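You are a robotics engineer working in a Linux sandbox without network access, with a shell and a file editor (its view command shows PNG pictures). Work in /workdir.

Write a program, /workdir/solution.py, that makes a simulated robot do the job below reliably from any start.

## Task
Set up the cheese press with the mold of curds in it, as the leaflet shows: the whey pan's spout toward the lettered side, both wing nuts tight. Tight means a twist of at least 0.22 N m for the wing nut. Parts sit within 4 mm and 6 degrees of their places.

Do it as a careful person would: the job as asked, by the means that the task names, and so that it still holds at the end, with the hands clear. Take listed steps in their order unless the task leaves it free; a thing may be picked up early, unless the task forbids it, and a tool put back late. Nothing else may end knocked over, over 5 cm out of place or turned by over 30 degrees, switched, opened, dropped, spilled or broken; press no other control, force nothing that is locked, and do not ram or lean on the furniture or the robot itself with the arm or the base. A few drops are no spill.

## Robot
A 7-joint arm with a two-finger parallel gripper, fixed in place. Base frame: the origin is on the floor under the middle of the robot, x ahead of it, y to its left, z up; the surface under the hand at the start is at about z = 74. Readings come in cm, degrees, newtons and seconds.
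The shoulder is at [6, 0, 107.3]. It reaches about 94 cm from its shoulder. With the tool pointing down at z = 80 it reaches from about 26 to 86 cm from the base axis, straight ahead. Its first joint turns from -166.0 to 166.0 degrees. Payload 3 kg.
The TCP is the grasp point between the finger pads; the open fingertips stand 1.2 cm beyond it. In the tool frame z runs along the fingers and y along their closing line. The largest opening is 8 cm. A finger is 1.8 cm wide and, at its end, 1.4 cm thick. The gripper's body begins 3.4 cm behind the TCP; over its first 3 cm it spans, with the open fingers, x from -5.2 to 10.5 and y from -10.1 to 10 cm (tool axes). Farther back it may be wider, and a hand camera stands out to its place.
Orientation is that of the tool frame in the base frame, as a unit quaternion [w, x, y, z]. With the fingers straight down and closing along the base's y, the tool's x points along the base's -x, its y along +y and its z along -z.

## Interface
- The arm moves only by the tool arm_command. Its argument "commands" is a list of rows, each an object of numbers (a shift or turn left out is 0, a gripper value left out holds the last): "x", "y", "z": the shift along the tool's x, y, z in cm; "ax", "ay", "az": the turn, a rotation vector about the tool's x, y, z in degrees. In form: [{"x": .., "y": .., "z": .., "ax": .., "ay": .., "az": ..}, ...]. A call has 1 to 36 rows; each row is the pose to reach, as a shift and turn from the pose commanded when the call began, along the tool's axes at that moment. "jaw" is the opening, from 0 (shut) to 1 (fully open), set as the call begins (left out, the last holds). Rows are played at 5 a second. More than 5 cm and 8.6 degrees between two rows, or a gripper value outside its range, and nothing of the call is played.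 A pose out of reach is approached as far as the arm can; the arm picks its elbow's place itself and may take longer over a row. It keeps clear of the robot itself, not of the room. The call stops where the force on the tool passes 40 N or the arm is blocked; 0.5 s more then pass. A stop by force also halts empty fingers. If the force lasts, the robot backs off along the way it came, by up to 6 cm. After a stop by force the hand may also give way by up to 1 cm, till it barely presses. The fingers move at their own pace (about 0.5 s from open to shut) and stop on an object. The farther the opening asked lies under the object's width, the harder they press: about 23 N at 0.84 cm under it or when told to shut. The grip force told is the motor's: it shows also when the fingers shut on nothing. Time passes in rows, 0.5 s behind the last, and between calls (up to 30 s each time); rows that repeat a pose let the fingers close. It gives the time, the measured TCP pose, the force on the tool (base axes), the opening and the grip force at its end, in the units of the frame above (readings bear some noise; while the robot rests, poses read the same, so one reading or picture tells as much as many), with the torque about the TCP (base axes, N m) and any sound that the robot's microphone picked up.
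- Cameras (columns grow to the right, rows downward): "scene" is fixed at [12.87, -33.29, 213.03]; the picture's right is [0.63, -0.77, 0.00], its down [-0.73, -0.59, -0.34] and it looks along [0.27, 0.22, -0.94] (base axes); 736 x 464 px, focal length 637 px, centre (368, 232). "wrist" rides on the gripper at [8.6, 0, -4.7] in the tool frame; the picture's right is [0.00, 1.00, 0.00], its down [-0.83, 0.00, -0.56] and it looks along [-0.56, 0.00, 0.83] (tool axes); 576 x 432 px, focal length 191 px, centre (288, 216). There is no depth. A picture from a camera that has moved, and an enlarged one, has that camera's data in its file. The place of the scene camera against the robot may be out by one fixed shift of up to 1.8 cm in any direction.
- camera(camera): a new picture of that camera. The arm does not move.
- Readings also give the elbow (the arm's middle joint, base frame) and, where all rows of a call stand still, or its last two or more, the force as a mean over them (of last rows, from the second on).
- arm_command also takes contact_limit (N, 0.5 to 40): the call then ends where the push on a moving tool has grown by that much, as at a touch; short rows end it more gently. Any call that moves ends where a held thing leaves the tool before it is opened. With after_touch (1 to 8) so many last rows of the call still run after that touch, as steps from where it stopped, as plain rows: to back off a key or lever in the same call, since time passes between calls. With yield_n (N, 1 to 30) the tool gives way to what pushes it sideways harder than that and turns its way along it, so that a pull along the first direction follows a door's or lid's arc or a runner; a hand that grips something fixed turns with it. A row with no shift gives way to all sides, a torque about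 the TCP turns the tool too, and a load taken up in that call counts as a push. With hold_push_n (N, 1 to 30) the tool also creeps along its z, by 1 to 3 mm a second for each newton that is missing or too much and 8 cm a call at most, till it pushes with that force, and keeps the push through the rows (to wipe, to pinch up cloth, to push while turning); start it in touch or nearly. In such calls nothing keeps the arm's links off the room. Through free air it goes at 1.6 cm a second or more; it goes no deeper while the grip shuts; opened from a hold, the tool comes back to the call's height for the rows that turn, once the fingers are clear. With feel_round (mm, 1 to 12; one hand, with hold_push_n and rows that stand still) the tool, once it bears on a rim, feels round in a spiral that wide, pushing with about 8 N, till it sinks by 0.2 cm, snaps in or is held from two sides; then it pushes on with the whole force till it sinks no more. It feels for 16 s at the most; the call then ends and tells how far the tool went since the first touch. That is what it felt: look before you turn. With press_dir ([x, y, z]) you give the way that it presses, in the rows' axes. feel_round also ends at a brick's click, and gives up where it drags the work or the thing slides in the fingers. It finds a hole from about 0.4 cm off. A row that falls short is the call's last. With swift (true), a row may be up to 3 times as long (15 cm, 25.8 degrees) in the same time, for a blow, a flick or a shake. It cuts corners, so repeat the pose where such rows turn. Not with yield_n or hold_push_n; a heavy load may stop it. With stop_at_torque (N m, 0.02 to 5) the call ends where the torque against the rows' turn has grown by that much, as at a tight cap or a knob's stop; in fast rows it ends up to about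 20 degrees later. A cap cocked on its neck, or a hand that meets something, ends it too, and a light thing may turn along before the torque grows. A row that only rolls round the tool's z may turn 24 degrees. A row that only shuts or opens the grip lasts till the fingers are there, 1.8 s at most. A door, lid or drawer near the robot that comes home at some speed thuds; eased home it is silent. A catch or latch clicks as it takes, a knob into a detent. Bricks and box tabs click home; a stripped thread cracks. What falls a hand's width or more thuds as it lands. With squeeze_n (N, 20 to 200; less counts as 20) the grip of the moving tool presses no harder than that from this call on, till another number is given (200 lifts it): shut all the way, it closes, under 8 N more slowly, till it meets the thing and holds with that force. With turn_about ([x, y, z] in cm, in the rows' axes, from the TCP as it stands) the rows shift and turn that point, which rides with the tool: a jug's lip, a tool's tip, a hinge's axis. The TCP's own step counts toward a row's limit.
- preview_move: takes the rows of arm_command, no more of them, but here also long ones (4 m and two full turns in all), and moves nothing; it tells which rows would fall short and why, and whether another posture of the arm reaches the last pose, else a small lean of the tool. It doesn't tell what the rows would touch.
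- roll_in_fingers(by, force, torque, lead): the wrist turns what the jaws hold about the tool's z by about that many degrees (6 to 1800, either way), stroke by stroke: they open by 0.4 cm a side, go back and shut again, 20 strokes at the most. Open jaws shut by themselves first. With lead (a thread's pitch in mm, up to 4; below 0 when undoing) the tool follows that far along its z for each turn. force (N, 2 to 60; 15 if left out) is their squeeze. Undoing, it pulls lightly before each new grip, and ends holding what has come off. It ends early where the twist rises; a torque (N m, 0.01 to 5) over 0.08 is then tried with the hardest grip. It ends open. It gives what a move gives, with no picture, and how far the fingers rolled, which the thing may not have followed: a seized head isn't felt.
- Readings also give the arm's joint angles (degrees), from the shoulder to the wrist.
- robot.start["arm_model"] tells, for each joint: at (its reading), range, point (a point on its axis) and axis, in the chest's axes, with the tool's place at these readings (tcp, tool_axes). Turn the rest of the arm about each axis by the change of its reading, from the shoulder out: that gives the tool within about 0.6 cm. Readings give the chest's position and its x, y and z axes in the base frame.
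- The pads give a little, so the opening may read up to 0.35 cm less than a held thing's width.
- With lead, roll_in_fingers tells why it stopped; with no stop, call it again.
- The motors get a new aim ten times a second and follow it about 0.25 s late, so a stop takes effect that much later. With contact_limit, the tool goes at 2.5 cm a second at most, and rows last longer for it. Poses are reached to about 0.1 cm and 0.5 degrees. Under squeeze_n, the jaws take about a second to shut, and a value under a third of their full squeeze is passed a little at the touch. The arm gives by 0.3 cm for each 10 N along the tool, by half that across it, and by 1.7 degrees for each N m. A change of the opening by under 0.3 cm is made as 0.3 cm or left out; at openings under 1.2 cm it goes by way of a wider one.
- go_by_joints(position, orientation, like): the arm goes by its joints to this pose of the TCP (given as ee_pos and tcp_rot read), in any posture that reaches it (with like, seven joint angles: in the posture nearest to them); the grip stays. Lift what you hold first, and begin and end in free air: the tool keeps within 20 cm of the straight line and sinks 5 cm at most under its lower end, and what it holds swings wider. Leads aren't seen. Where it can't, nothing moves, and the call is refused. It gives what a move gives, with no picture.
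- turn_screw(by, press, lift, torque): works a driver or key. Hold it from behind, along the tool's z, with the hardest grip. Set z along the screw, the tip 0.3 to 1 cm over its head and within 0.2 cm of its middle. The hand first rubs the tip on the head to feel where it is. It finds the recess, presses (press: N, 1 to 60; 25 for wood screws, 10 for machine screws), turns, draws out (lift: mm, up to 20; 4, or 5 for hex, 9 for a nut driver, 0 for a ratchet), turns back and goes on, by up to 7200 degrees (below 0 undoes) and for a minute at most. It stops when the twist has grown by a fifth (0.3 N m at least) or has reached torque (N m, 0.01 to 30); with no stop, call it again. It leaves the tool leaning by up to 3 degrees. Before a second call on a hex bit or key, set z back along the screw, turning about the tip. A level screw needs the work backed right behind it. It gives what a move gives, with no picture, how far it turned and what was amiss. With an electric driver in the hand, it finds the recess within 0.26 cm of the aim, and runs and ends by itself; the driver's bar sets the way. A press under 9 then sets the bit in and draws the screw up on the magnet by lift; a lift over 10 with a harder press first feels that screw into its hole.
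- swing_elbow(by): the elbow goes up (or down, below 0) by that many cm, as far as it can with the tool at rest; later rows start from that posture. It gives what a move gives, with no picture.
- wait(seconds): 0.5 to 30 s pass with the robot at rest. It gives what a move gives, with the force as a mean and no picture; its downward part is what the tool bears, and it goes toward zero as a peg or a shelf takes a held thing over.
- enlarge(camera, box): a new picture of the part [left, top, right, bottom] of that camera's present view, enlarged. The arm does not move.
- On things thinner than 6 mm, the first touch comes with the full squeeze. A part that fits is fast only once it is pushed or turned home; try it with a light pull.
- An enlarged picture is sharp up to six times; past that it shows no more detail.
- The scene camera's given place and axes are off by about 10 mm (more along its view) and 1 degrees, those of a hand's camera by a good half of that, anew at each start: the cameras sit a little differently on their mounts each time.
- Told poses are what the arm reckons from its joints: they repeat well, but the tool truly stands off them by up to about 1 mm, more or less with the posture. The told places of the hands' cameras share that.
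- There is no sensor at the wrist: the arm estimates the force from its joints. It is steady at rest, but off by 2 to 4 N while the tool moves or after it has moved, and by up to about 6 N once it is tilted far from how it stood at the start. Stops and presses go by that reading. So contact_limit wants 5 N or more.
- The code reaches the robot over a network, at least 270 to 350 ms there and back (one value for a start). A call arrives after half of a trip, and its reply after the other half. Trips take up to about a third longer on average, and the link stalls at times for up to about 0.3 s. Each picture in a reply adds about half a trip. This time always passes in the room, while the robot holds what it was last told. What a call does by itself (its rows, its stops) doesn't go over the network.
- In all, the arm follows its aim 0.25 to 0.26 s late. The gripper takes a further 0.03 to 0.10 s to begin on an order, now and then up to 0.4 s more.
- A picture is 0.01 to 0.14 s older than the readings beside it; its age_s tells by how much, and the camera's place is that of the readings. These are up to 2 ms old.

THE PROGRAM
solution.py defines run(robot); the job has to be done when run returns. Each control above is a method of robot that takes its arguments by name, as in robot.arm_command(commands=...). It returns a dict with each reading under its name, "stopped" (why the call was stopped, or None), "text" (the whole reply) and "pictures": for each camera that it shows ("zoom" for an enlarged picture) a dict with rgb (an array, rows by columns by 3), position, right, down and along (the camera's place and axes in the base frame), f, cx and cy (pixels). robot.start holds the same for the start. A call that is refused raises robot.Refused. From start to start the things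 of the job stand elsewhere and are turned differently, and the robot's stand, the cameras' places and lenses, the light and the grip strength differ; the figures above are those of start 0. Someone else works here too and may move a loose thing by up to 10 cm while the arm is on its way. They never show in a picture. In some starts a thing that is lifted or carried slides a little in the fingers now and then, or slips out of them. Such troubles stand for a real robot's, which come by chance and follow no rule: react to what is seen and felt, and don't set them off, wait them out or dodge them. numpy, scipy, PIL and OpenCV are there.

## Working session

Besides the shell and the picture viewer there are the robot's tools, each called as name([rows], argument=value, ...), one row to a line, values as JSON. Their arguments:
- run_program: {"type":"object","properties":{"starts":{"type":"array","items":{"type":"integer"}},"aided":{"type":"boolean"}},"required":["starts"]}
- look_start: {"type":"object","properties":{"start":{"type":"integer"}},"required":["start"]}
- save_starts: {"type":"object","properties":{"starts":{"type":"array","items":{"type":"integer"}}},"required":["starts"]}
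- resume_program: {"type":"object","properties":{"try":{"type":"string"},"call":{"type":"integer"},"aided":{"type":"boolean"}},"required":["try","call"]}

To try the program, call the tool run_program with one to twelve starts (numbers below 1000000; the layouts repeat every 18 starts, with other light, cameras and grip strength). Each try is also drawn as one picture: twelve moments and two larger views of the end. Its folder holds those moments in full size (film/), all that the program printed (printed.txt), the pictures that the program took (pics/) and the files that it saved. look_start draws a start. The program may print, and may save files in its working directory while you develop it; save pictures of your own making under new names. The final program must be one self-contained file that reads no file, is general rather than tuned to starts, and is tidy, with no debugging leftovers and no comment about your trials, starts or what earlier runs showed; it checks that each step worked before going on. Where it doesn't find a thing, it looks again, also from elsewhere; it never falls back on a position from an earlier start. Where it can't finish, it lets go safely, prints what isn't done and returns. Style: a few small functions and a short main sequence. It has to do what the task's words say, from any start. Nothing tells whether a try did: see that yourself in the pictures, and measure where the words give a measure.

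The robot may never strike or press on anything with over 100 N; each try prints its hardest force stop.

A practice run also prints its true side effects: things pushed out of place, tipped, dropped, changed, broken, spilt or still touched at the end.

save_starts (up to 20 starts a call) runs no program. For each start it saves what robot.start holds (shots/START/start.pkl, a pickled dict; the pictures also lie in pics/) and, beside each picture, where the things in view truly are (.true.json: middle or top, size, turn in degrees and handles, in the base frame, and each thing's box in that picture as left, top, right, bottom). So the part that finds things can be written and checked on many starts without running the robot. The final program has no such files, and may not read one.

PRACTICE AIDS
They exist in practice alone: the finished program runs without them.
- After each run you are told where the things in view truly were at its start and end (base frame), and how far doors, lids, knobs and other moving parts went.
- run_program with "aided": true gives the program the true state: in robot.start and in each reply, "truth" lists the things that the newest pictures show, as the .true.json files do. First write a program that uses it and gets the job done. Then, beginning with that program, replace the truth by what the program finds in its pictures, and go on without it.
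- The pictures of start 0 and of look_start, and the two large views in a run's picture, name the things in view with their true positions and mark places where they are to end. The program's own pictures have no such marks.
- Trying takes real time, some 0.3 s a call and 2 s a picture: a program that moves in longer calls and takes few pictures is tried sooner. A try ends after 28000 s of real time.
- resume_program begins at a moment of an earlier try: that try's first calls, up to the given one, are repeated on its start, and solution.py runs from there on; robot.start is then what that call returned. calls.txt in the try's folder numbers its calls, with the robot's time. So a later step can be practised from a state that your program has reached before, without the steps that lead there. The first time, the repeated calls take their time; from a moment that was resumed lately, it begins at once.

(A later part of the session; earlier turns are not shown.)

View /workdir/dev/m_scene0.png

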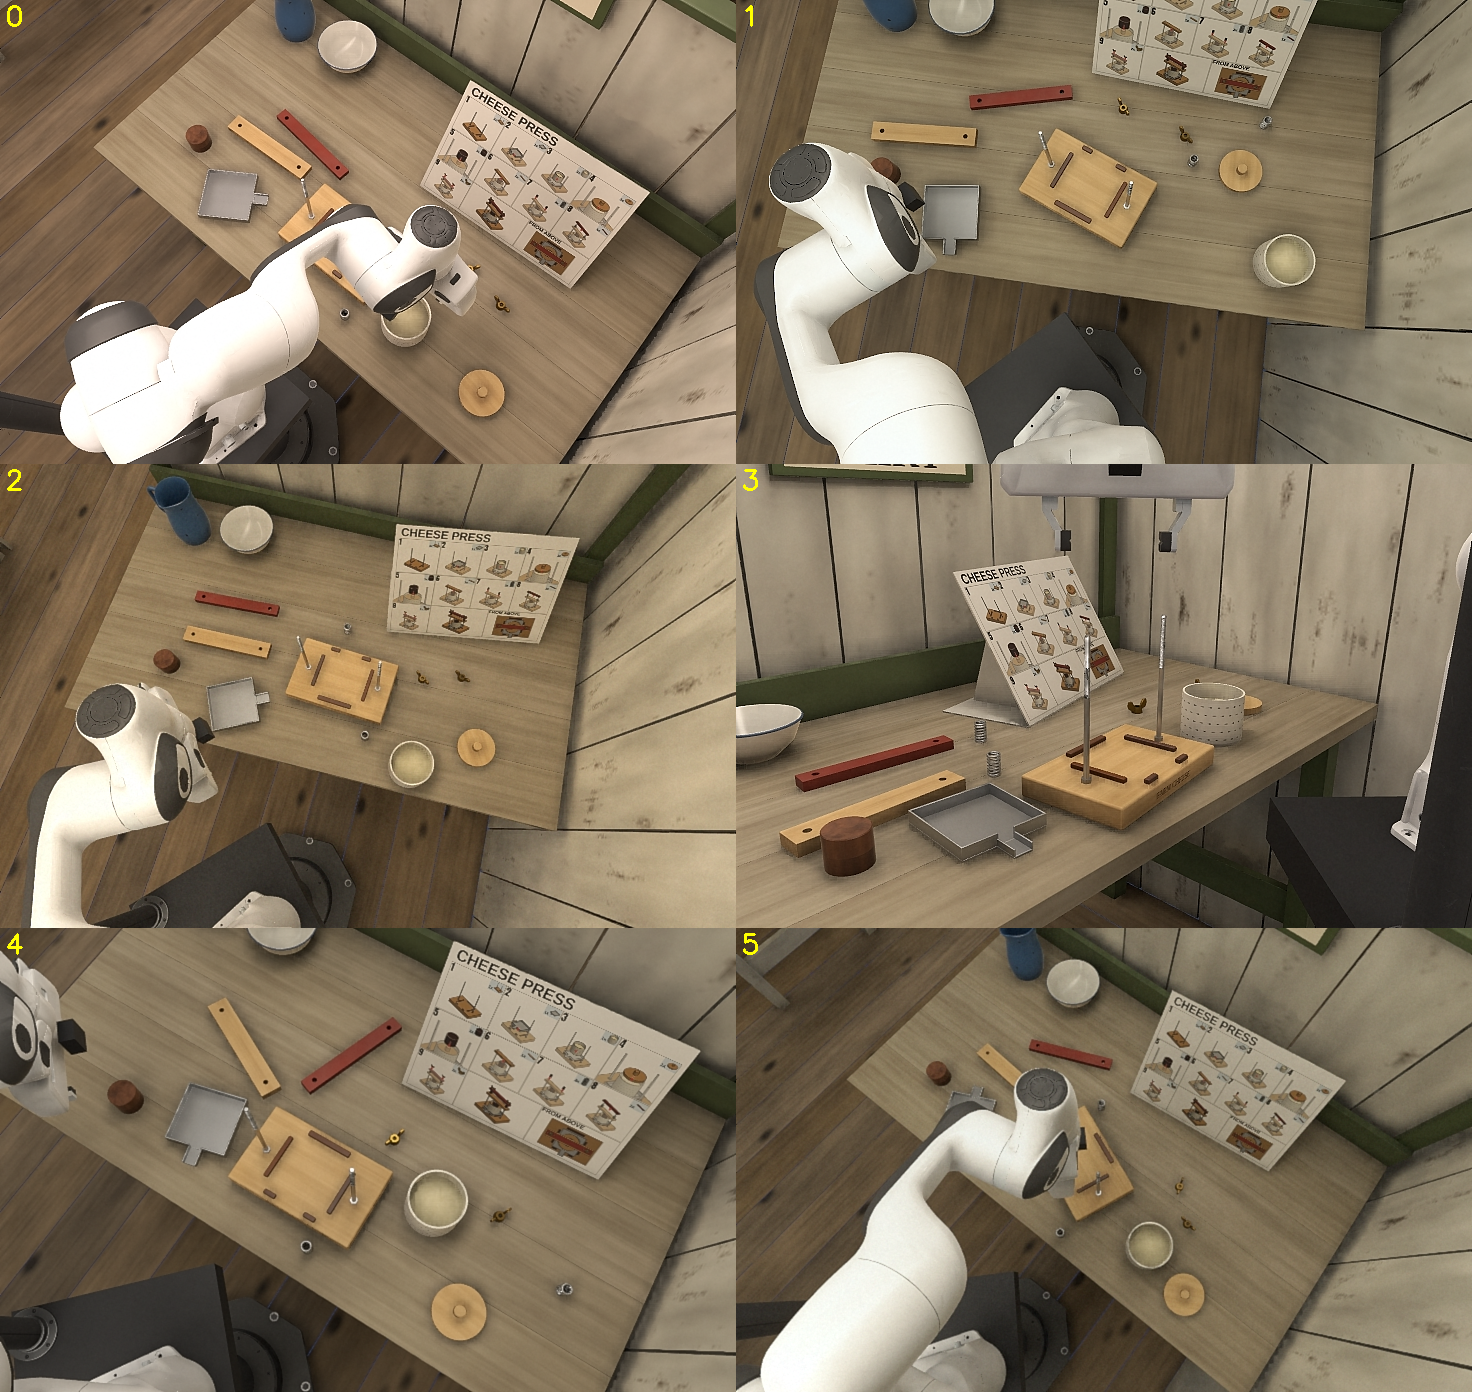

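View /workdir/dev/m_scene1.png

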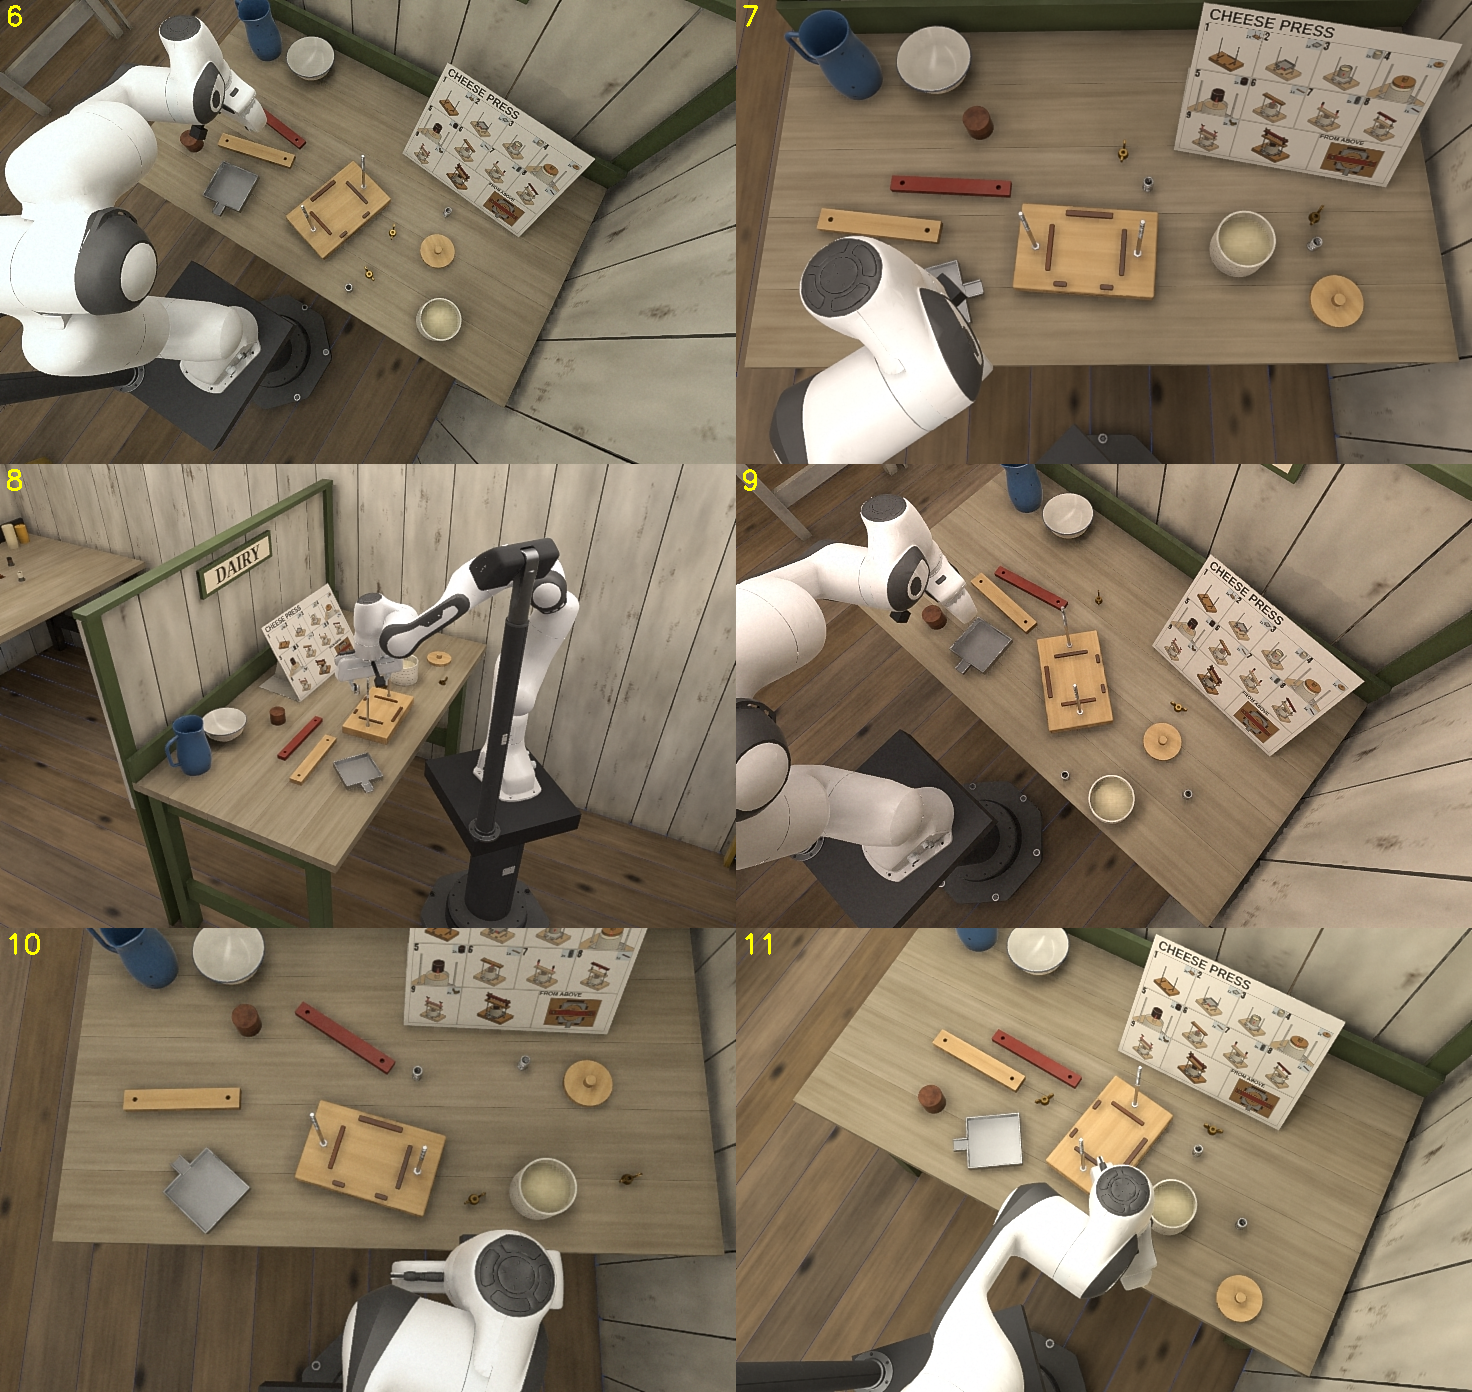

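View /workdir/dev/m_scene2.png

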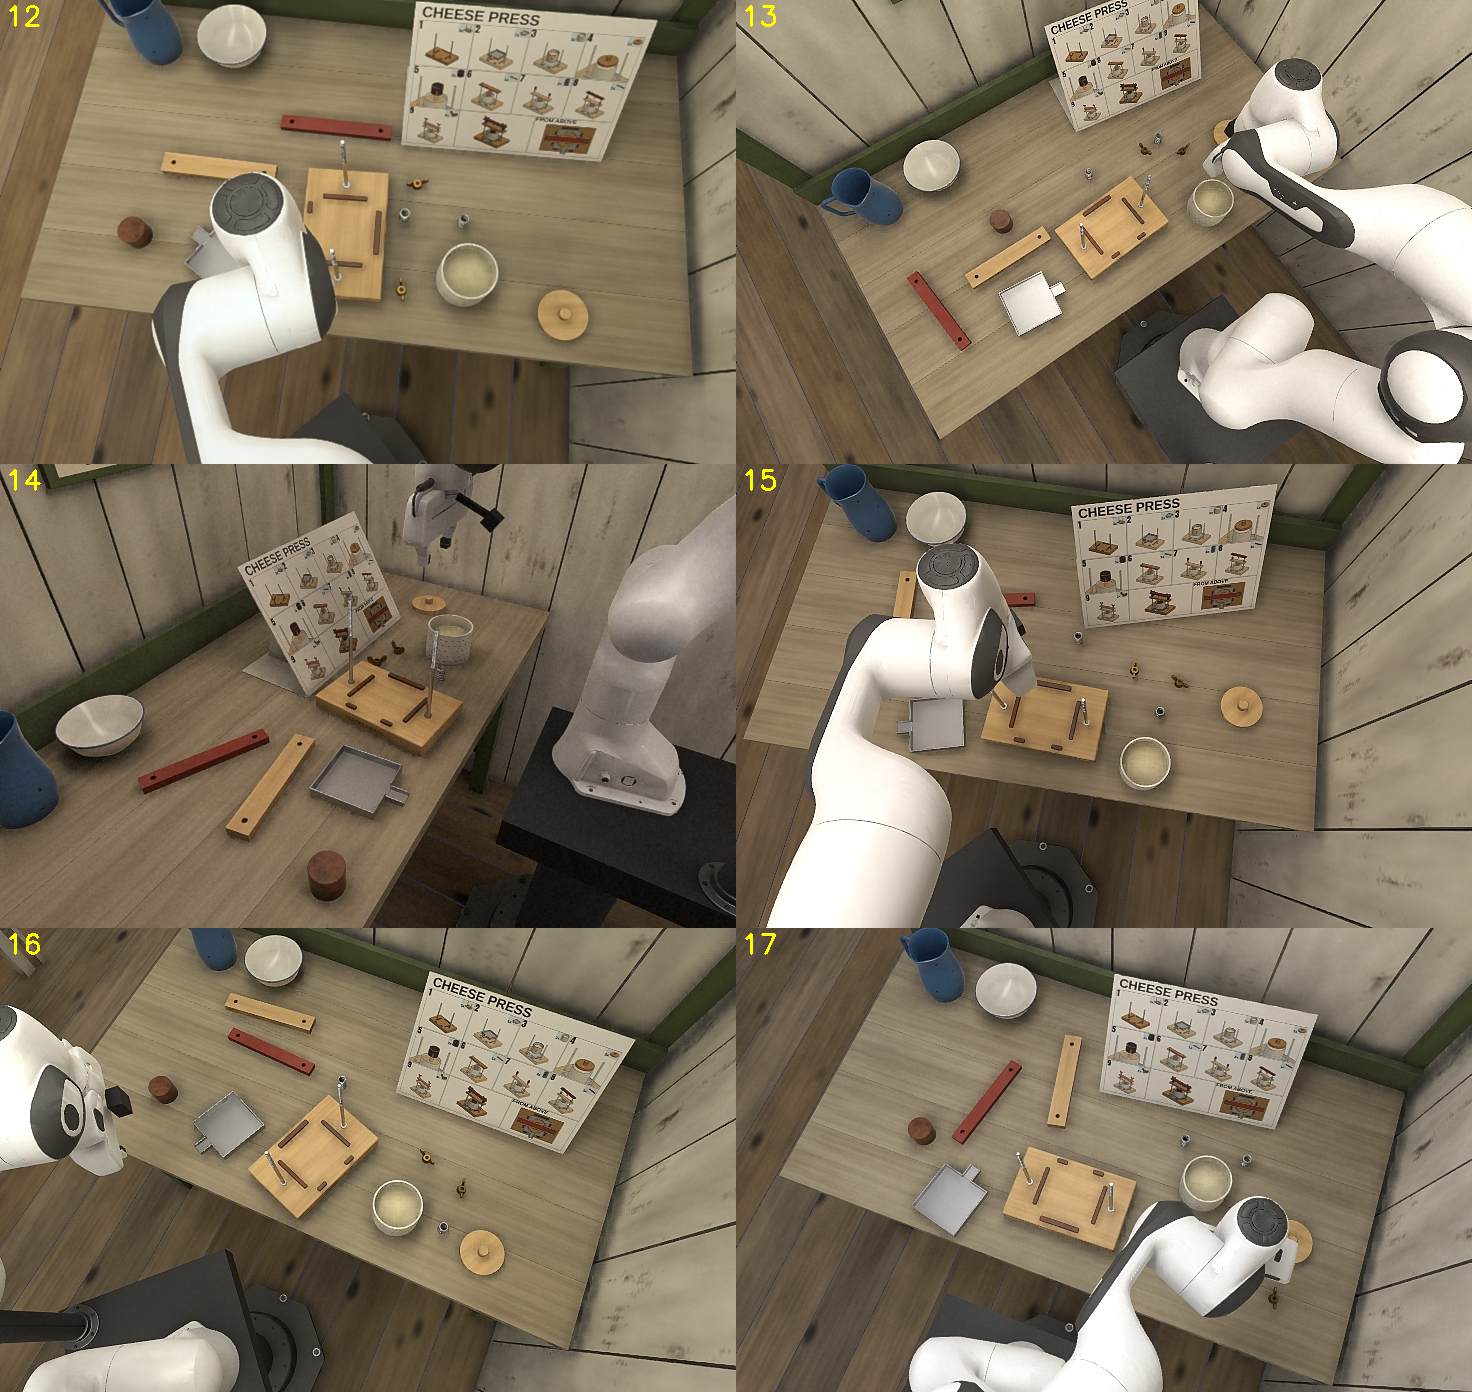

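```bash
cd /workdir; cat > solution.py <<'E'
import numpy as np, cv2
def run(robot):
    print([m for m in dir(robot) if not m.startswith('_')])
    p=robot.start['pictures']['scene']
    if p['position'][2]>150:
        boxes=[[400,10,700,255],[430,40,570,140],[550,70,700,180],[410,95,560,185],[530,130,680,220],[400,130,540,215],[500,170,640,250],[220,160,400,330]]
    else:
        boxes=[[280,140,490,380],[165,300,320,400],[230,245,290,325],[370,225,430,265],[430,205,540,290],[320,140,450,230],[250,20,500,100],[30,260,240,420]]
    for b in boxes:
        r=robot.enlarge(camera='scene',box=b)
        z=r['pictures']['zoom']
        print(b,z['rgb'].shape,z['f'],z['cx'],z['cy'],r['clock'],list(r.keys()))
    print(r['text'])
E
```

```text
(no output)
```

run_program(starts=[4,3], aided=true)

```text
start 4: the program crashed; ended at 1 s after 1 calls; force stops 0; side effects: none; picture: runs/003_start4/film.png
truly, at the start (base frame, cm): cheese press middle [36.8, 33.0, 85.5], turned -44.0 degrees; whey pan middle [18.7, 47.8, 75.0], turned -31.0 degrees; cheese mold middle [57.5, 22.0, 78.1], turned -26.0 degrees; follower disc middle [56.8, 3.0, 75.6], turned -53.0 degrees; pusher block middle [5.2, 57.0, 76.2], turned -135.0 degrees; pressure bar middle [29.2, 63.1, 74.9], turned -72.0 degrees; press spring middle [33.3, 20.2, 75.7], turned 168.0 degrees; press spring middle [76.0, 2.1, 75.7], turned -33.0 degrees; top bar middle [50.2, 56.3, 74.8], turned -155.0 degrees; wing nut middle [54.0, 36.9, 75.2], turned -154.0 degrees; wing nut middle [69.2, 17.6, 75.2], turned -162.0 degrees
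truly, at the end (base frame, cm): cheese press middle [36.8, 33.0, 85.5], turned -44.0 degrees; whey pan middle [18.7, 47.8, 75.0], turned -31.0 degrees; cheese mold middle [57.5, 22.0, 78.1], turned -26.0 degrees; follower disc middle [56.8, 3.0, 75.6], turned -53.0 degrees; pusher block middle [5.2, 57.0, 76.2], turned -135.0 degrees; pressure bar middle [29.2, 63.1, 74.9], turned -72.0 degrees; press spring middle [33.3, 20.2, 75.7], turned 168.0 degrees; press spring middle [76.0, 2.1, 75.7], turned -33.0 degrees; top bar middle [50.2, 56.3, 74.8], turned -155.0 degrees; wing nut middle [54.0, 36.9, 75.2], turned -154.0 degrees; wing nut middle [69.2, 17.6, 75.2], turned -162.0 degrees
['Refused', 'start']
Traceback (most recent call last):
  File "solution.py", line 12, in run
    print(b,z['rgb'].shape,z['f'],z['cx'],z['cy'],r['clock'],list(r.keys()))
                                                  ~^^^^^^^^^
KeyError: 'clock'

start 3: the program crashed; ended at 0 s after 1 calls; force stops 0; side effects: none; picture: runs/003_start3/film.png
truly, at the start (base frame, cm): cheese press middle [22.3, 41.4, 85.5], turned -37.0 degrees; whey pan middle [7.9, 59.4, 75.0], turned -48.0 degrees; cheese mold middle [40.3, 24.9, 78.1], turned 115.0 degrees; follower disc middle [56.0, 16.5, 75.6], turned -11.0 degrees; pusher block middle [1.0, 73.4, 76.2], turned -33.0 degrees; pressure bar middle [12.1, 73.1, 74.9], turned -42.0 degrees; press spring middle [24.5, 60.4, 75.7], turned 139.0 degrees; press spring middle [38.0, 64.2, 75.7], turned 95.0 degrees; top bar middle [27.8, 77.8, 74.8], turned -48.0 degrees; wing nut middle [66.8, 21.4, 75.2], turned 25.0 degrees; wing nut middle [53.4, 36.6, 75.2], turned 126.0 degrees
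truly, at the end (base frame, cm): cheese press middle [22.3, 41.4, 85.5], turned -37.0 degrees; whey pan middle [7.9, 59.4, 75.0], turned -48.0 degrees; cheese mold middle [40.3, 24.9, 78.1], turned 115.0 degrees; follower disc middle [56.0, 16.5, 75.6], turned -11.0 degrees; pusher block middle [1.0, 73.4, 76.2], turned -33.0 degrees; pressure bar middle [12.1, 73.1, 74.9], turned -42.0 degrees; press spring middle [24.5, 60.4, 75.7], turned 139.0 degrees; press spring middle [38.0, 64.2, 75.7], turned 95.0 degrees; top bar middle [27.8, 77.8, 74.8], turned -48.0 degrees; wing nut middle [66.8, 21.4, 75.2], turned 25.0 degrees; wing nut middle [53.4, 36.6, 75.2], turned 126.0 degrees
['Refused', 'start']
Traceback (most recent call last):
  File "solution.py", line 12, in run
    print(b,z['rgb'].shape,z['f'],z['cx'],z['cy'],r['clock'],list(r.keys()))
                                                  ~^^^^^^^^^
KeyError: 'clock'
```

```bash
cd /workdir; sed -i "s/r\['clock'\],//" solution.py
```

```text
(no output)
```

run_program(starts=[4,3], aided=true)

```text
start 4: the program ran to its end; ended at 4 s after 8 calls; force stops 0; side effects: none; picture: runs/004_start4/film.png
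truly, at the start (base frame, cm): cheese press middle [36.8, 33.0, 85.5], turned -44.0 degrees; whey pan middle [18.7, 47.8, 75.0], turned -31.0 degrees; cheese mold middle [57.5, 22.0, 78.1], turned -26.0 degrees; follower disc middle [56.8, 3.0, 75.6], turned -53.0 degrees; pusher block middle [5.2, 57.0, 76.2], turned -135.0 degrees; pressure bar middle [29.2, 63.1, 74.9], turned -72.0 degrees; press spring middle [33.3, 20.2, 75.7], turned 168.0 degrees; press spring middle [76.0, 2.1, 75.7], turned -33.0 degrees; top bar middle [50.2, 56.3, 74.8], turned -155.0 degrees; wing nut middle [54.0, 36.9, 75.2], turned -154.0 degrees; wing nut middle [69.2, 17.6, 75.2], turned -162.0 degrees
truly, at the end (base frame, cm): cheese press middle [36.8, 33.0, 85.5], turned -44.0 degrees; whey pan middle [18.7, 47.8, 75.0], turned -31.0 degrees; cheese mold middle [57.5, 22.0, 78.1], turned -26.0 degrees; follower disc middle [56.8, 3.0, 75.6], turned -53.0 degrees; pusher block middle [5.2, 57.0, 76.2], turned -135.0 degrees; pressure bar middle [29.2, 63.1, 74.9], turned -72.0 degrees; press spring middle [33.3, 20.2, 75.7], turned 168.0 degrees; press spring middle [76.0, 2.1, 75.7], turned -33.0 degrees; top bar middle [50.2, 56.3, 74.8], turned -155.0 degrees; wing nut middle [54.0, 36.9, 75.2], turned -154.0 degrees; wing nut middle [69.2, 17.6, 75.2], turned -162.0 degrees
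['Refused', 'start']
[400, 10, 700, 255] (464, 736, 3) 1077.1 39.1 420.4 ['stopped', 'text', '1.89 times; it has an f, cx and cy of its own', 'truth', 'pictures']
[430, 40, 570, 140] (464, 736, 3) 2638.9 -244.5 890.9 ['stopped', 'text', '4.64 times; it has an f, cx and cy of its own', 'truth', 'pictures']
[550, 70, 700, 180] (464, 736, 3) 2399.0 -716.1 683.3 ['stopped', 'text', '4.22 times; it has an f, cx and cy of its own', 'truth', 'pictures']
[410, 95, 560, 185] (464, 736, 3) 2790.6 -206.1 683.4 ['stopped', 'text', '4.91 times; it has an f, cx and cy of its own', 'truth', 'pictures']
[530, 130, 680, 220] (464, 736, 3) 2790.6 -794.9 511.7 ['stopped', 'text', '4.91 times; it has an f, cx and cy of its own', 'truth', 'pictures']
[400, 130, 540, 215] (464, 736, 3) 2989.9 -168.2 544.8 ['stopped', 'text', '5.26 times; it has an f, cx and cy of its own', 'truth', 'pictures']
[500, 170, 640, 250] (464, 736, 3) 2989.9 -693.9 347.7 ['stopped', 'text', '5.26 times; it has an f, cx and cy of its own', 'truth', 'pictures']
[220, 160, 400, 330] (464, 736, 3) 1552.3 526.3 196.5 ['stopped', 'text', '2.73 times; it has an f, cx and cy of its own', 'truth', 'pictures']
2.73 times; it has an f, cx and cy of its own

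start 3: the program ran to its end; ended at 4 s after 8 calls; force stops 0; side effects: none; picture: runs/004_start3/film.png
truly, at the start (base frame, cm): cheese press middle [22.3, 41.4, 85.5], turned -37.0 degrees; whey pan middle [7.9, 59.4, 75.0], turned -48.0 degrees; cheese mold middle [40.3, 24.9, 78.1], turned 115.0 degrees; follower disc middle [56.0, 16.5, 75.6], turned -11.0 degrees; pusher block middle [1.0, 73.4, 76.2], turned -33.0 degrees; pressure bar middle [12.1, 73.1, 74.9], turned -42.0 degrees; press spring middle [24.5, 60.4, 75.7], turned 139.0 degrees; press spring middle [38.0, 64.2, 75.7], turned 95.0 degrees; top bar middle [27.8, 77.8, 74.8], turned -48.0 degrees; wing nut middle [66.8, 21.4, 75.2], turned 25.0 degrees; wing nut middle [53.4, 36.6, 75.2], turned 126.0 degrees
truly, at the end (base frame, cm): cheese press middle [22.3, 41.4, 85.5], turned -37.0 degrees; whey pan middle [7.9, 59.4, 75.0], turned -48.0 degrees; cheese mold middle [40.3, 24.9, 78.1], turned 115.0 degrees; follower disc middle [56.0, 16.5, 75.6], turned -11.0 degrees; pusher block middle [1.0, 73.4, 76.2], turned -33.0 degrees; pressure bar middle [12.1, 73.1, 74.9], turned -42.0 degrees; press spring middle [24.5, 60.4, 75.7], turned 139.0 degrees; press spring middle [38.0, 64.2, 75.7], turned 95.0 degrees; top bar middle [27.8, 77.8, 74.8], turned -48.0 degrees; wing nut middle [66.8, 21.4, 75.2], turned 25.0 degrees; wing nut middle [53.4, 36.6, 75.2], turned 126.0 degrees
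['Refused', 'start']
[280, 140, 490, 380] (464, 736, 3) 1225.6 335.1 177.9 ['stopped', 'text', '1.93 times; it has an f, cx and cy of its own', 'truth', 'pictures']
[165, 300, 320, 400] (464, 736, 3) 2941.4 950.3 -315.5 ['stopped', 'text', '4.64 times; it has an f, cx and cy of its own', 'truth', 'pictures']
[230, 245, 290, 325] (464, 736, 3) 3676.7 994.4 -75.4 ['stopped', 'text', '5.80 times; it has an f, cx and cy of its own', 'truth', 'pictures']
[370, 225, 430, 265] (464, 736, 3) 7353.4 -3.2 81.2 ['stopped', 'text', '11.60 times; it has an f, cx and cy of its own', 'truth', 'pictures']
[430, 205, 540, 290] (464, 736, 3) 3460.4 -270.7 147.4 ['stopped', 'text', '5.46 times; it has an f, cx and cy of its own', 'truth', 'pictures']
[320, 140, 450, 230] (464, 736, 3) 3268.2 280.4 474.3 ['stopped', 'text', '5.16 times; it has an f, cx and cy of its own', 'truth', 'pictures']
[250, 20, 500, 100] (464, 736, 3) 1866.2 347.4 683.0 ['stopped', 'text', '2.94 times; it has an f, cx and cy of its own', 'truth', 'pictures']
[30, 260, 240, 420] (464, 736, 3) 1838.4 1043.7 -81.2 ['stopped', 'text', '2.90 times; it has an f, cx and cy of its own', 'truth', 'pictures']
2.90 times; it has an f, cx and cy of its own
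```

```bash
cd /workdir; ls runs/004_start4 runs/004_start4/pics; cat runs/004_start4/calls.txt; cat > dev/grid.py <<'E'
import sys, cv2, numpy as np
out,cols,sc=sys.argv[1],int(sys.argv[2]),float(sys.argv[3])
ims=[]
for f in sys.argv[4:]:
    im=cv2.imread(f); im=cv2.resize(im,None,fx=sc,fy=sc,interpolation=cv2.INTER_AREA if sc<1 else cv2.INTER_CUBIC)
    cv2.putText(im,f.split('/')[-1][:-4],(3,14),0,0.45,(0,255,255),1); ims.append(im)
h=max(i.shape[0] for i in ims); w=max(i.shape[1] for i in ims)
ims=[cv2.copyMakeBorder(i,0,h-i.shape[0],0,w-i.shape[1],0) for i in ims]
while len(ims)%cols: ims.append(np.zeros_like(ims[0]))
cv2.imwrite(out,np.vstack([np.hstack(ims[i:i+cols]) for i in range(0,len(ims),cols)]))
E
python3 dev/grid.py dev/a.png 2 1 $(ls runs/004_start4/pics/*zoom.png | head -7 | tail -6); python3 dev/grid.py dev/b.png 2 1 runs/004_start3/pics/*zoom.png
```

```text
runs/004_start4:
calls.txt
film
film.png
pics
printed.txt
solution.py

runs/004_start4/pics:
000_scene.json
000_scene.png
000_wrist.json
000_wrist.png
001_zoom.json
001_zoom.png
002_zoom.json
002_zoom.png
003_zoom.json
003_zoom.png
004_zoom.json
004_zoom.png
005_zoom.json
005_zoom.png
006_zoom.json
006_zoom.png
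007_zoom.json
007_zoom.png
008_zoom.json
008_zoom.png
1 0.2 s enlarge
2 0.8 s enlarge
3 1.3 s enlarge
4 1.8 s enlarge
5 2.3 s enlarge
6 2.9 s enlarge
7 3.4 s enlarge
8 4.0 s enlarge
```

View /workdir/dev/a.png

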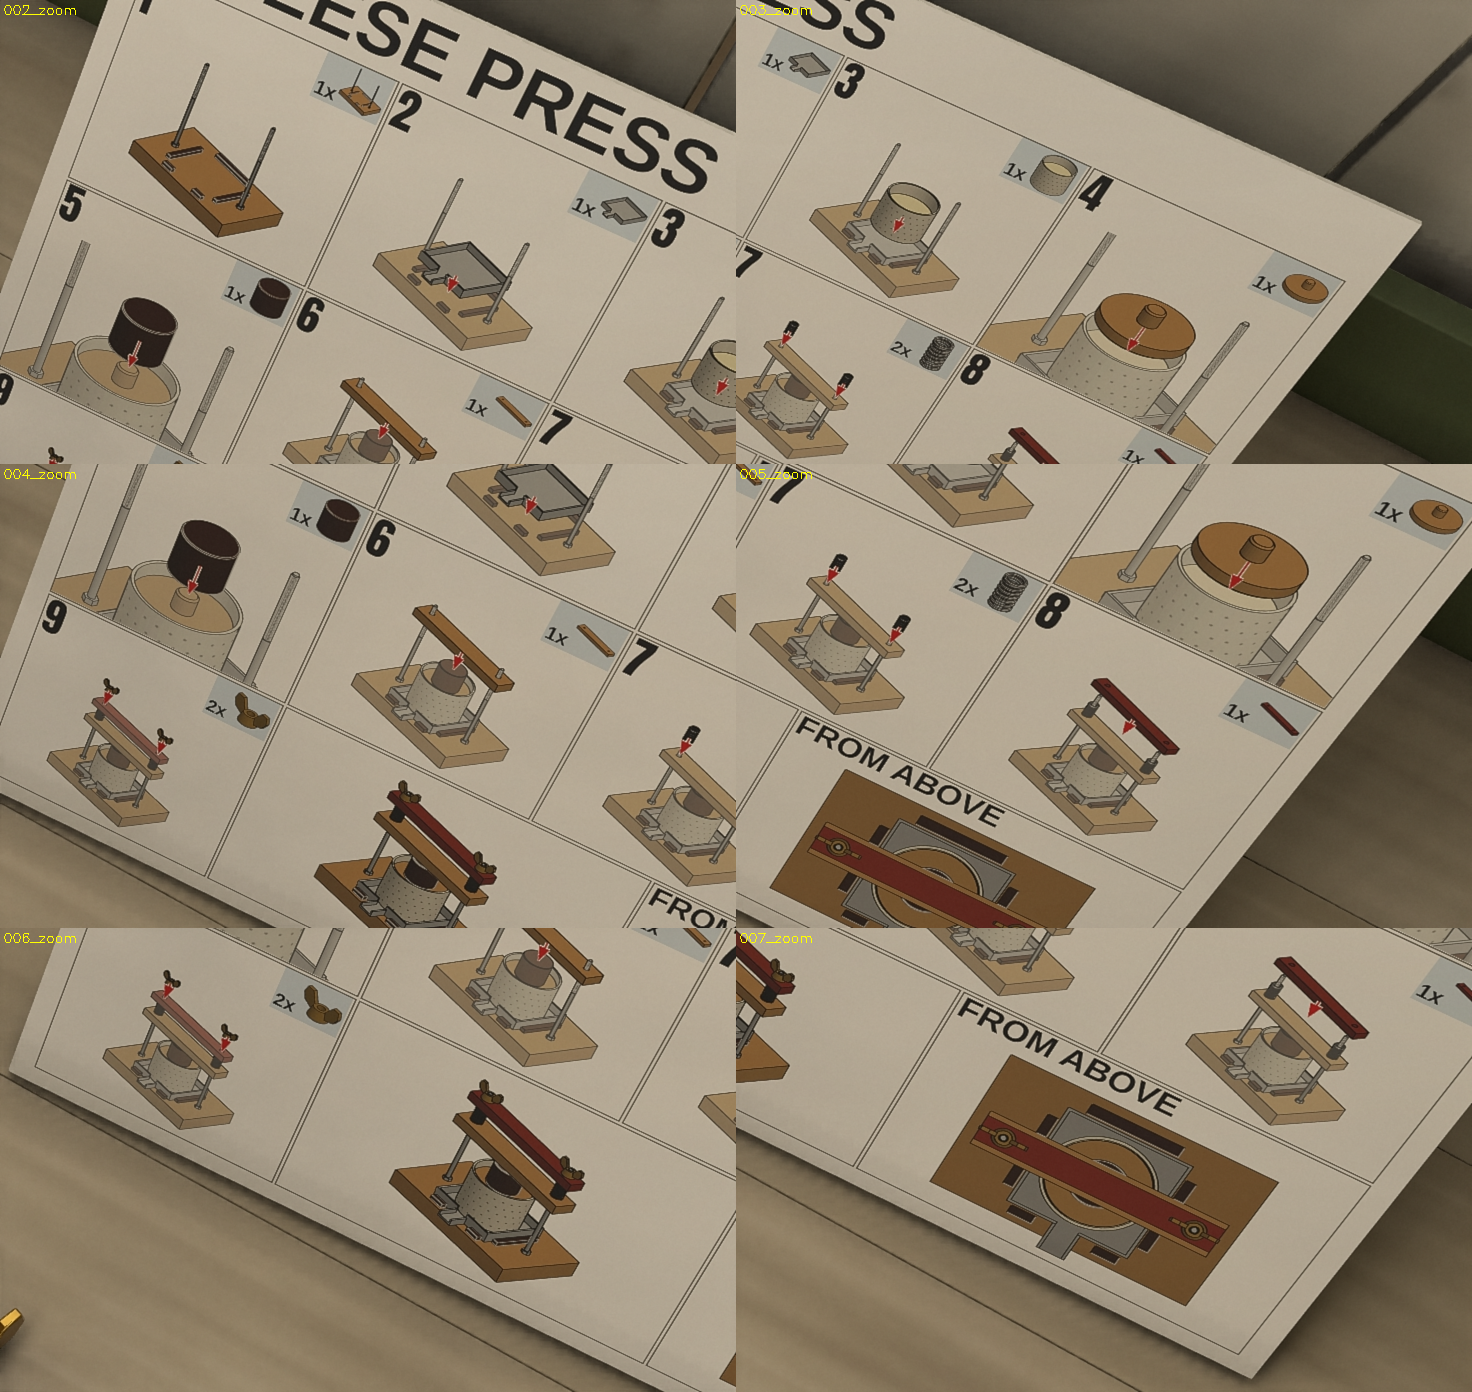

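View /workdir/dev/b.png

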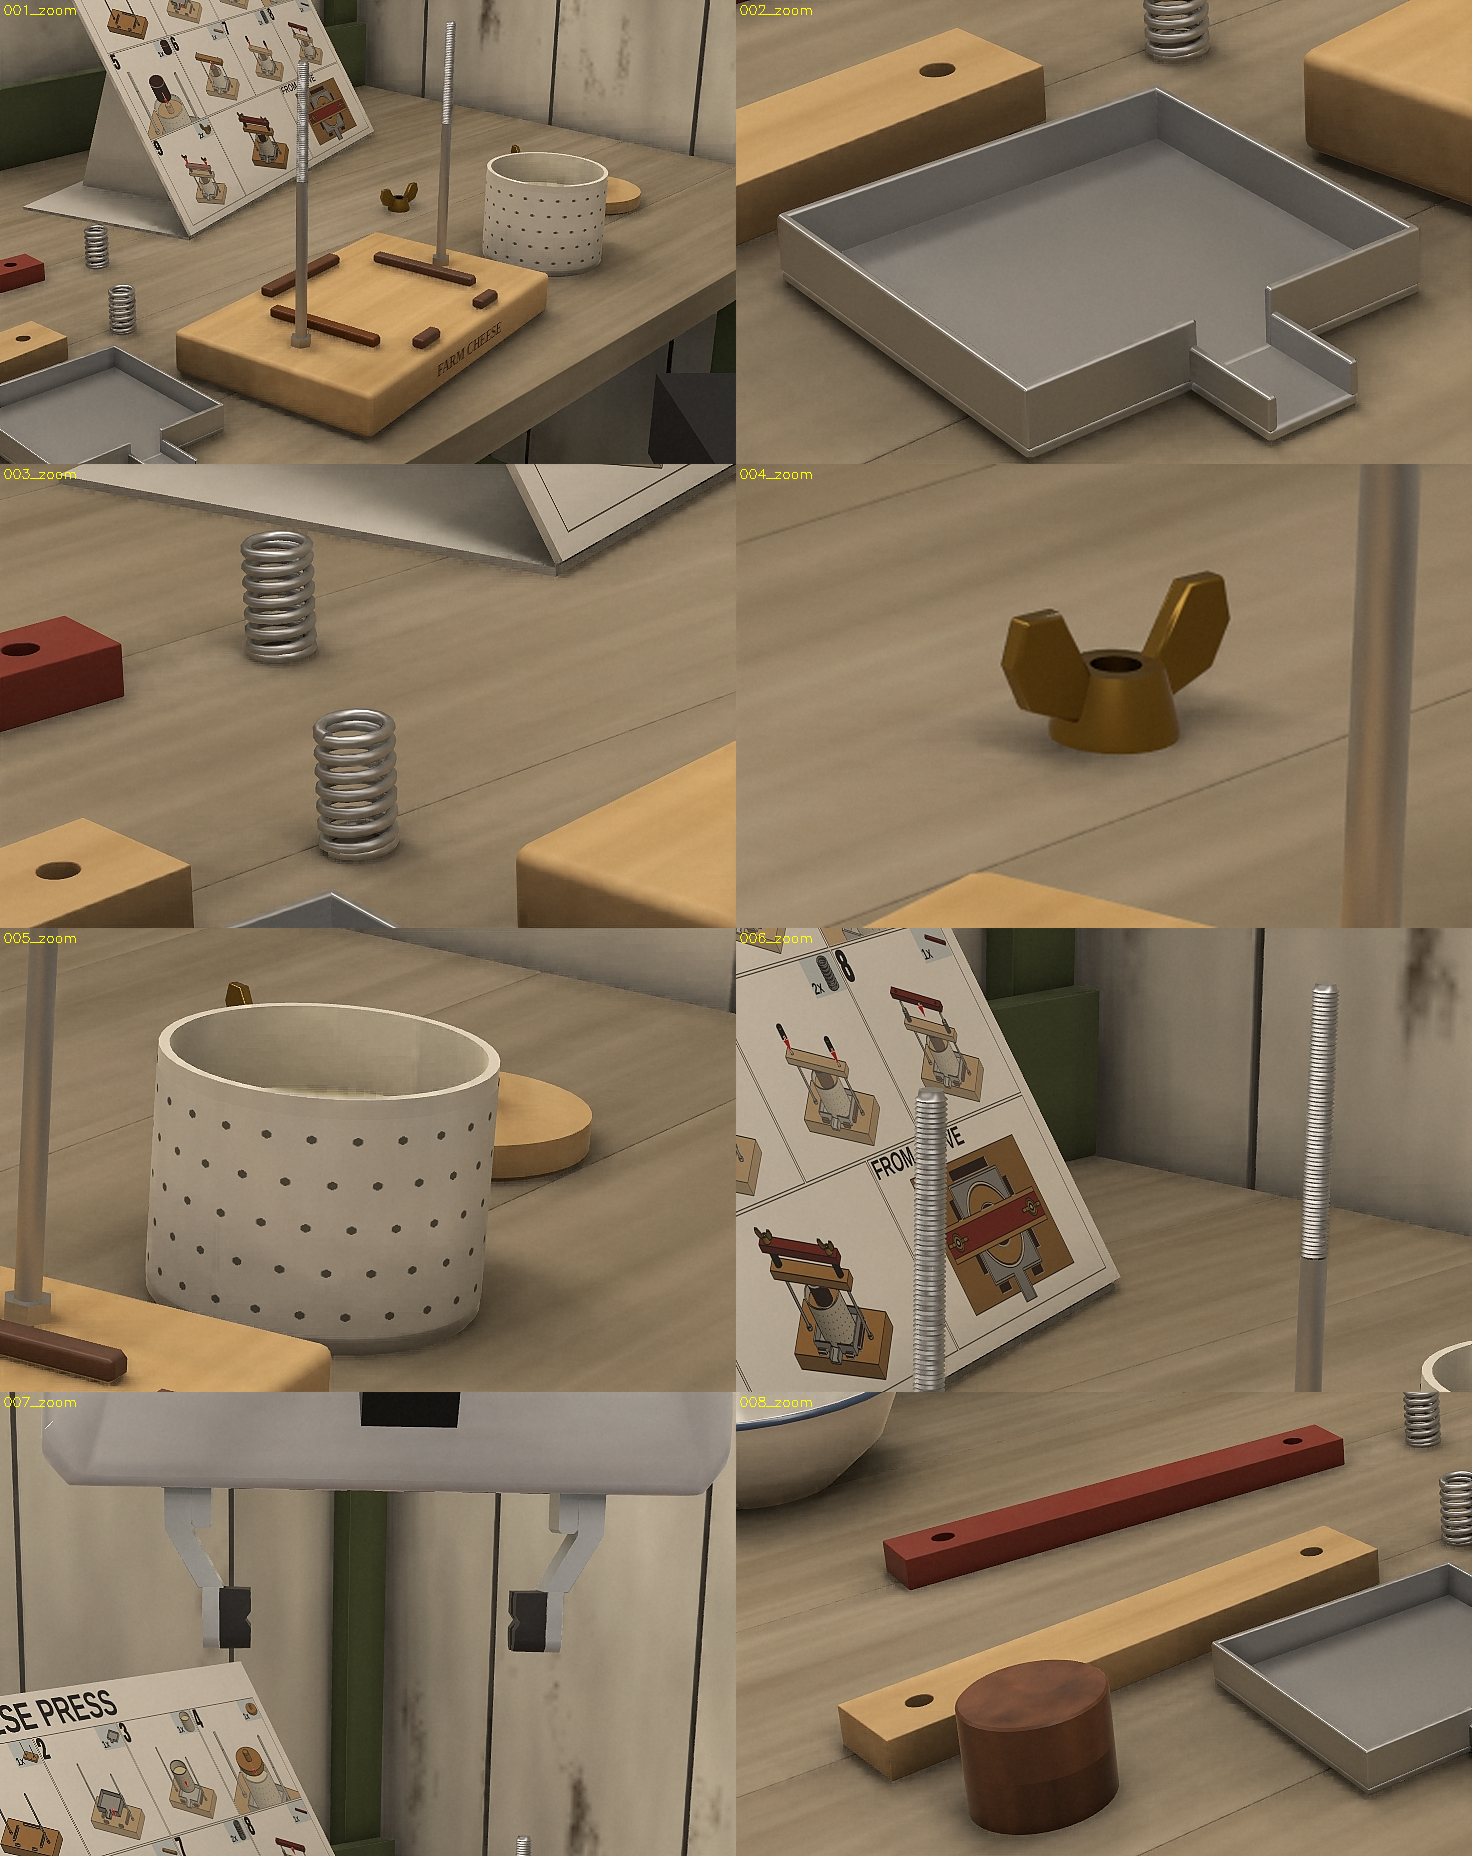

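```bash
cd /workdir; python3 - <<'E'
import pickle, numpy as np
from scipy.spatial.transform import Rotation as Ro
np.set_printoptions(precision=3,suppress=True,linewidth=160)
for s in range(0,18,2):
    d=pickle.load(open(f'shots/{s}/start.pkl','rb'))
    q=d['tcp_rot']; R=Ro.from_quat([*q[1:],q[0]]).as_matrix(); p=d['pictures']['wrist']
    m=d['arm_model']; R2=np.array(m['tool_axes']).T
    print(s,R.T@(p['position']-d['ee_pos']),R.T@p['right'],R.T@p['along'],R2.T@p['along'],d['chest position'],m['tcp'],d['ee_pos'])
E
cat > solution.py <<'E'
import numpy as np, cv2, pickle, time
from scipy.spatial.transform import Rotation as Ro
def pose(r):
    q=r['tcp_rot']; return np.array(r['ee_pos']),Ro.from_quat([*q[1:],q[0]]).as_matrix()
def down(psi,tilt=0,roll=0):
    a=np.radians(psi); R=np.array([[np.cos(a),np.sin(a),0],[np.sin(a),-np.cos(a),0],[0,0,-1]]).T
    return R@Ro.from_rotvec(np.radians([roll,tilt,0])).as_matrix()
class A:
    def __init__(s,robot): s.r=robot; s.last=robot.start; s.log=[]
    def rows(s,p,R):
        p0,R0=pose(s.last); d=R0.T@(np.array(p)-p0); w=np.degrees(Ro.from_matrix(R0.T@R).as_rotvec())
        n=int(max(1,np.ceil(np.linalg.norm(d)/4),np.ceil(np.linalg.norm(w)/8)))
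        return [dict(zip(('x','y','z','ax','ay','az'),map(float,np.r_[d,w]*k/n))) for k in range(1,n+1)]
    def go(s,p,R,**k):
        t=time.time(); s.last=s.r.arm_command(commands=s.rows(p,R),**k)
        p1,R1=pose(s.last)
        print('go',np.round(p1-p,2),np.round(np.degrees(Ro.from_matrix(R.T@R1).as_rotvec()),2),s.last['joint angles'],s.last['stopped'],list(s.last.get('pictures',{})),s.last['contact_force'],s.last['clock'],round(time.time()-t,1))
    def pic(s,tag,box=None):
        t=time.time()
        r=s.r.enlarge(camera='wrist',box=box) if box else s.r.camera(camera='wrist')
        p=list(r['pictures'].values())[0]
        s.log.append((tag,p,{k:v for k,v in s.last.items() if k!='pictures'},r.get('truth')))
def run(robot):
    a=A(robot)
    c=np.array([36.8,33.0,0]); 
    print(robot.preview_move(commands=a.rows([36,33,110],down(220)))['text'])
    print(robot.preview_move(commands=[dict(x=-90)])['text'])
    print(robot.preview_move(commands=[dict(x=-10,az=-170)]))
    a.go([25,40,112],down(200))
    print(a.last['text']); print(a.last.keys())
    for jaw in (1,0.6,0.25,0):
        a.go(*pose(a.last),jaw=jaw) if 0 else None
        a.last=robot.arm_command(commands=[dict(jaw=jaw)]*2)
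        print(a.last['grip_width'],a.last['finger_force'],a.last['clock'])
        a.pic('fing',[170,230,410,380])
    a.pic('fing',[240,240,336,312])
    a.last=robot.arm_command(commands=[dict(jaw=1)]*2)
    a.pic('fing',[160,245,256,317])
    pickle.dump(a.log,open('log.pkl','wb'))
E
```

```text
0 [ 8.64 -0.11 -4.74] [-0.     1.    -0.002] [-0.564  0.001  0.826] [-0.564  0.001  0.826] [-0.02, 0.01, 107.3] [44.8, -18.63, -7.14] [44.8, -18.62, 100.17]
2 [ 8.64  0.11 -4.75] [-0.  1. -0.] [-0.563  0.     0.827] [-0.563 -0.001  0.827] [-0.01, -0.0, 107.3] [17.16, 35.27, 2.33] [17.18, 35.25, 109.62]
4 [ 8.51  0.09 -4.77] [-0.001  1.    -0.   ] [-0.562 -0.001  0.827] [-0.562 -0.     0.827] [-0.0, 0.01, 107.3] [5.79, 50.23, -4.84] [5.79, 50.23, 102.47]
6 [ 8.7  -0.05 -4.77] [-0.     1.     0.002] [-0.561 -0.002  0.828] [-0.561 -0.001  0.828] [0.01, 0.0, 107.29] [50.68, 21.52, -6.81] [50.69, 21.51, 100.48]
8 [ 8.52  0.06 -4.76] [ 0.002  1.    -0.   ] [-0.563  0.001  0.827] [-0.563  0.001  0.827] [0.0, -0.0, 107.32] [23.26, 38.53, -3.94] [23.25, 38.55, 103.36]
10 [ 8.66   0.062 -4.79 ] [0.002 1.    0.001] [-0.563  0.     0.827] [-0.563  0.     0.826] [-0.0, 0.01, 107.31] [36.02, -12.14, 1.13] [36.01, -12.15, 108.42]
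12 [ 8.44  -0.083 -4.58 ] [-0.003  1.     0.   ] [-0.563 -0.002  0.827] [-0.563 -0.001  0.827] [0.01, 0.02, 107.31] [20.41, 38.51, -2.38] [20.38, 38.5, 104.94]
14 [ 8.5   -0.043 -4.75 ] [-0.001  1.    -0.001] [-0.562  0.     0.827] [-0.562  0.001  0.827] [0.01, -0.01, 107.31] [41.69, -1.44, -0.04] [41.7, -1.43, 107.26]
16 [ 8.46 -0.1  -4.78] [0. 1. 0.] [-0.561  0.     0.828] [-0.561 -0.     0.828] [0.0, 0.01, 107.3] [11.64, 39.52, -0.73] [11.63, 39.51, 106.56]
```

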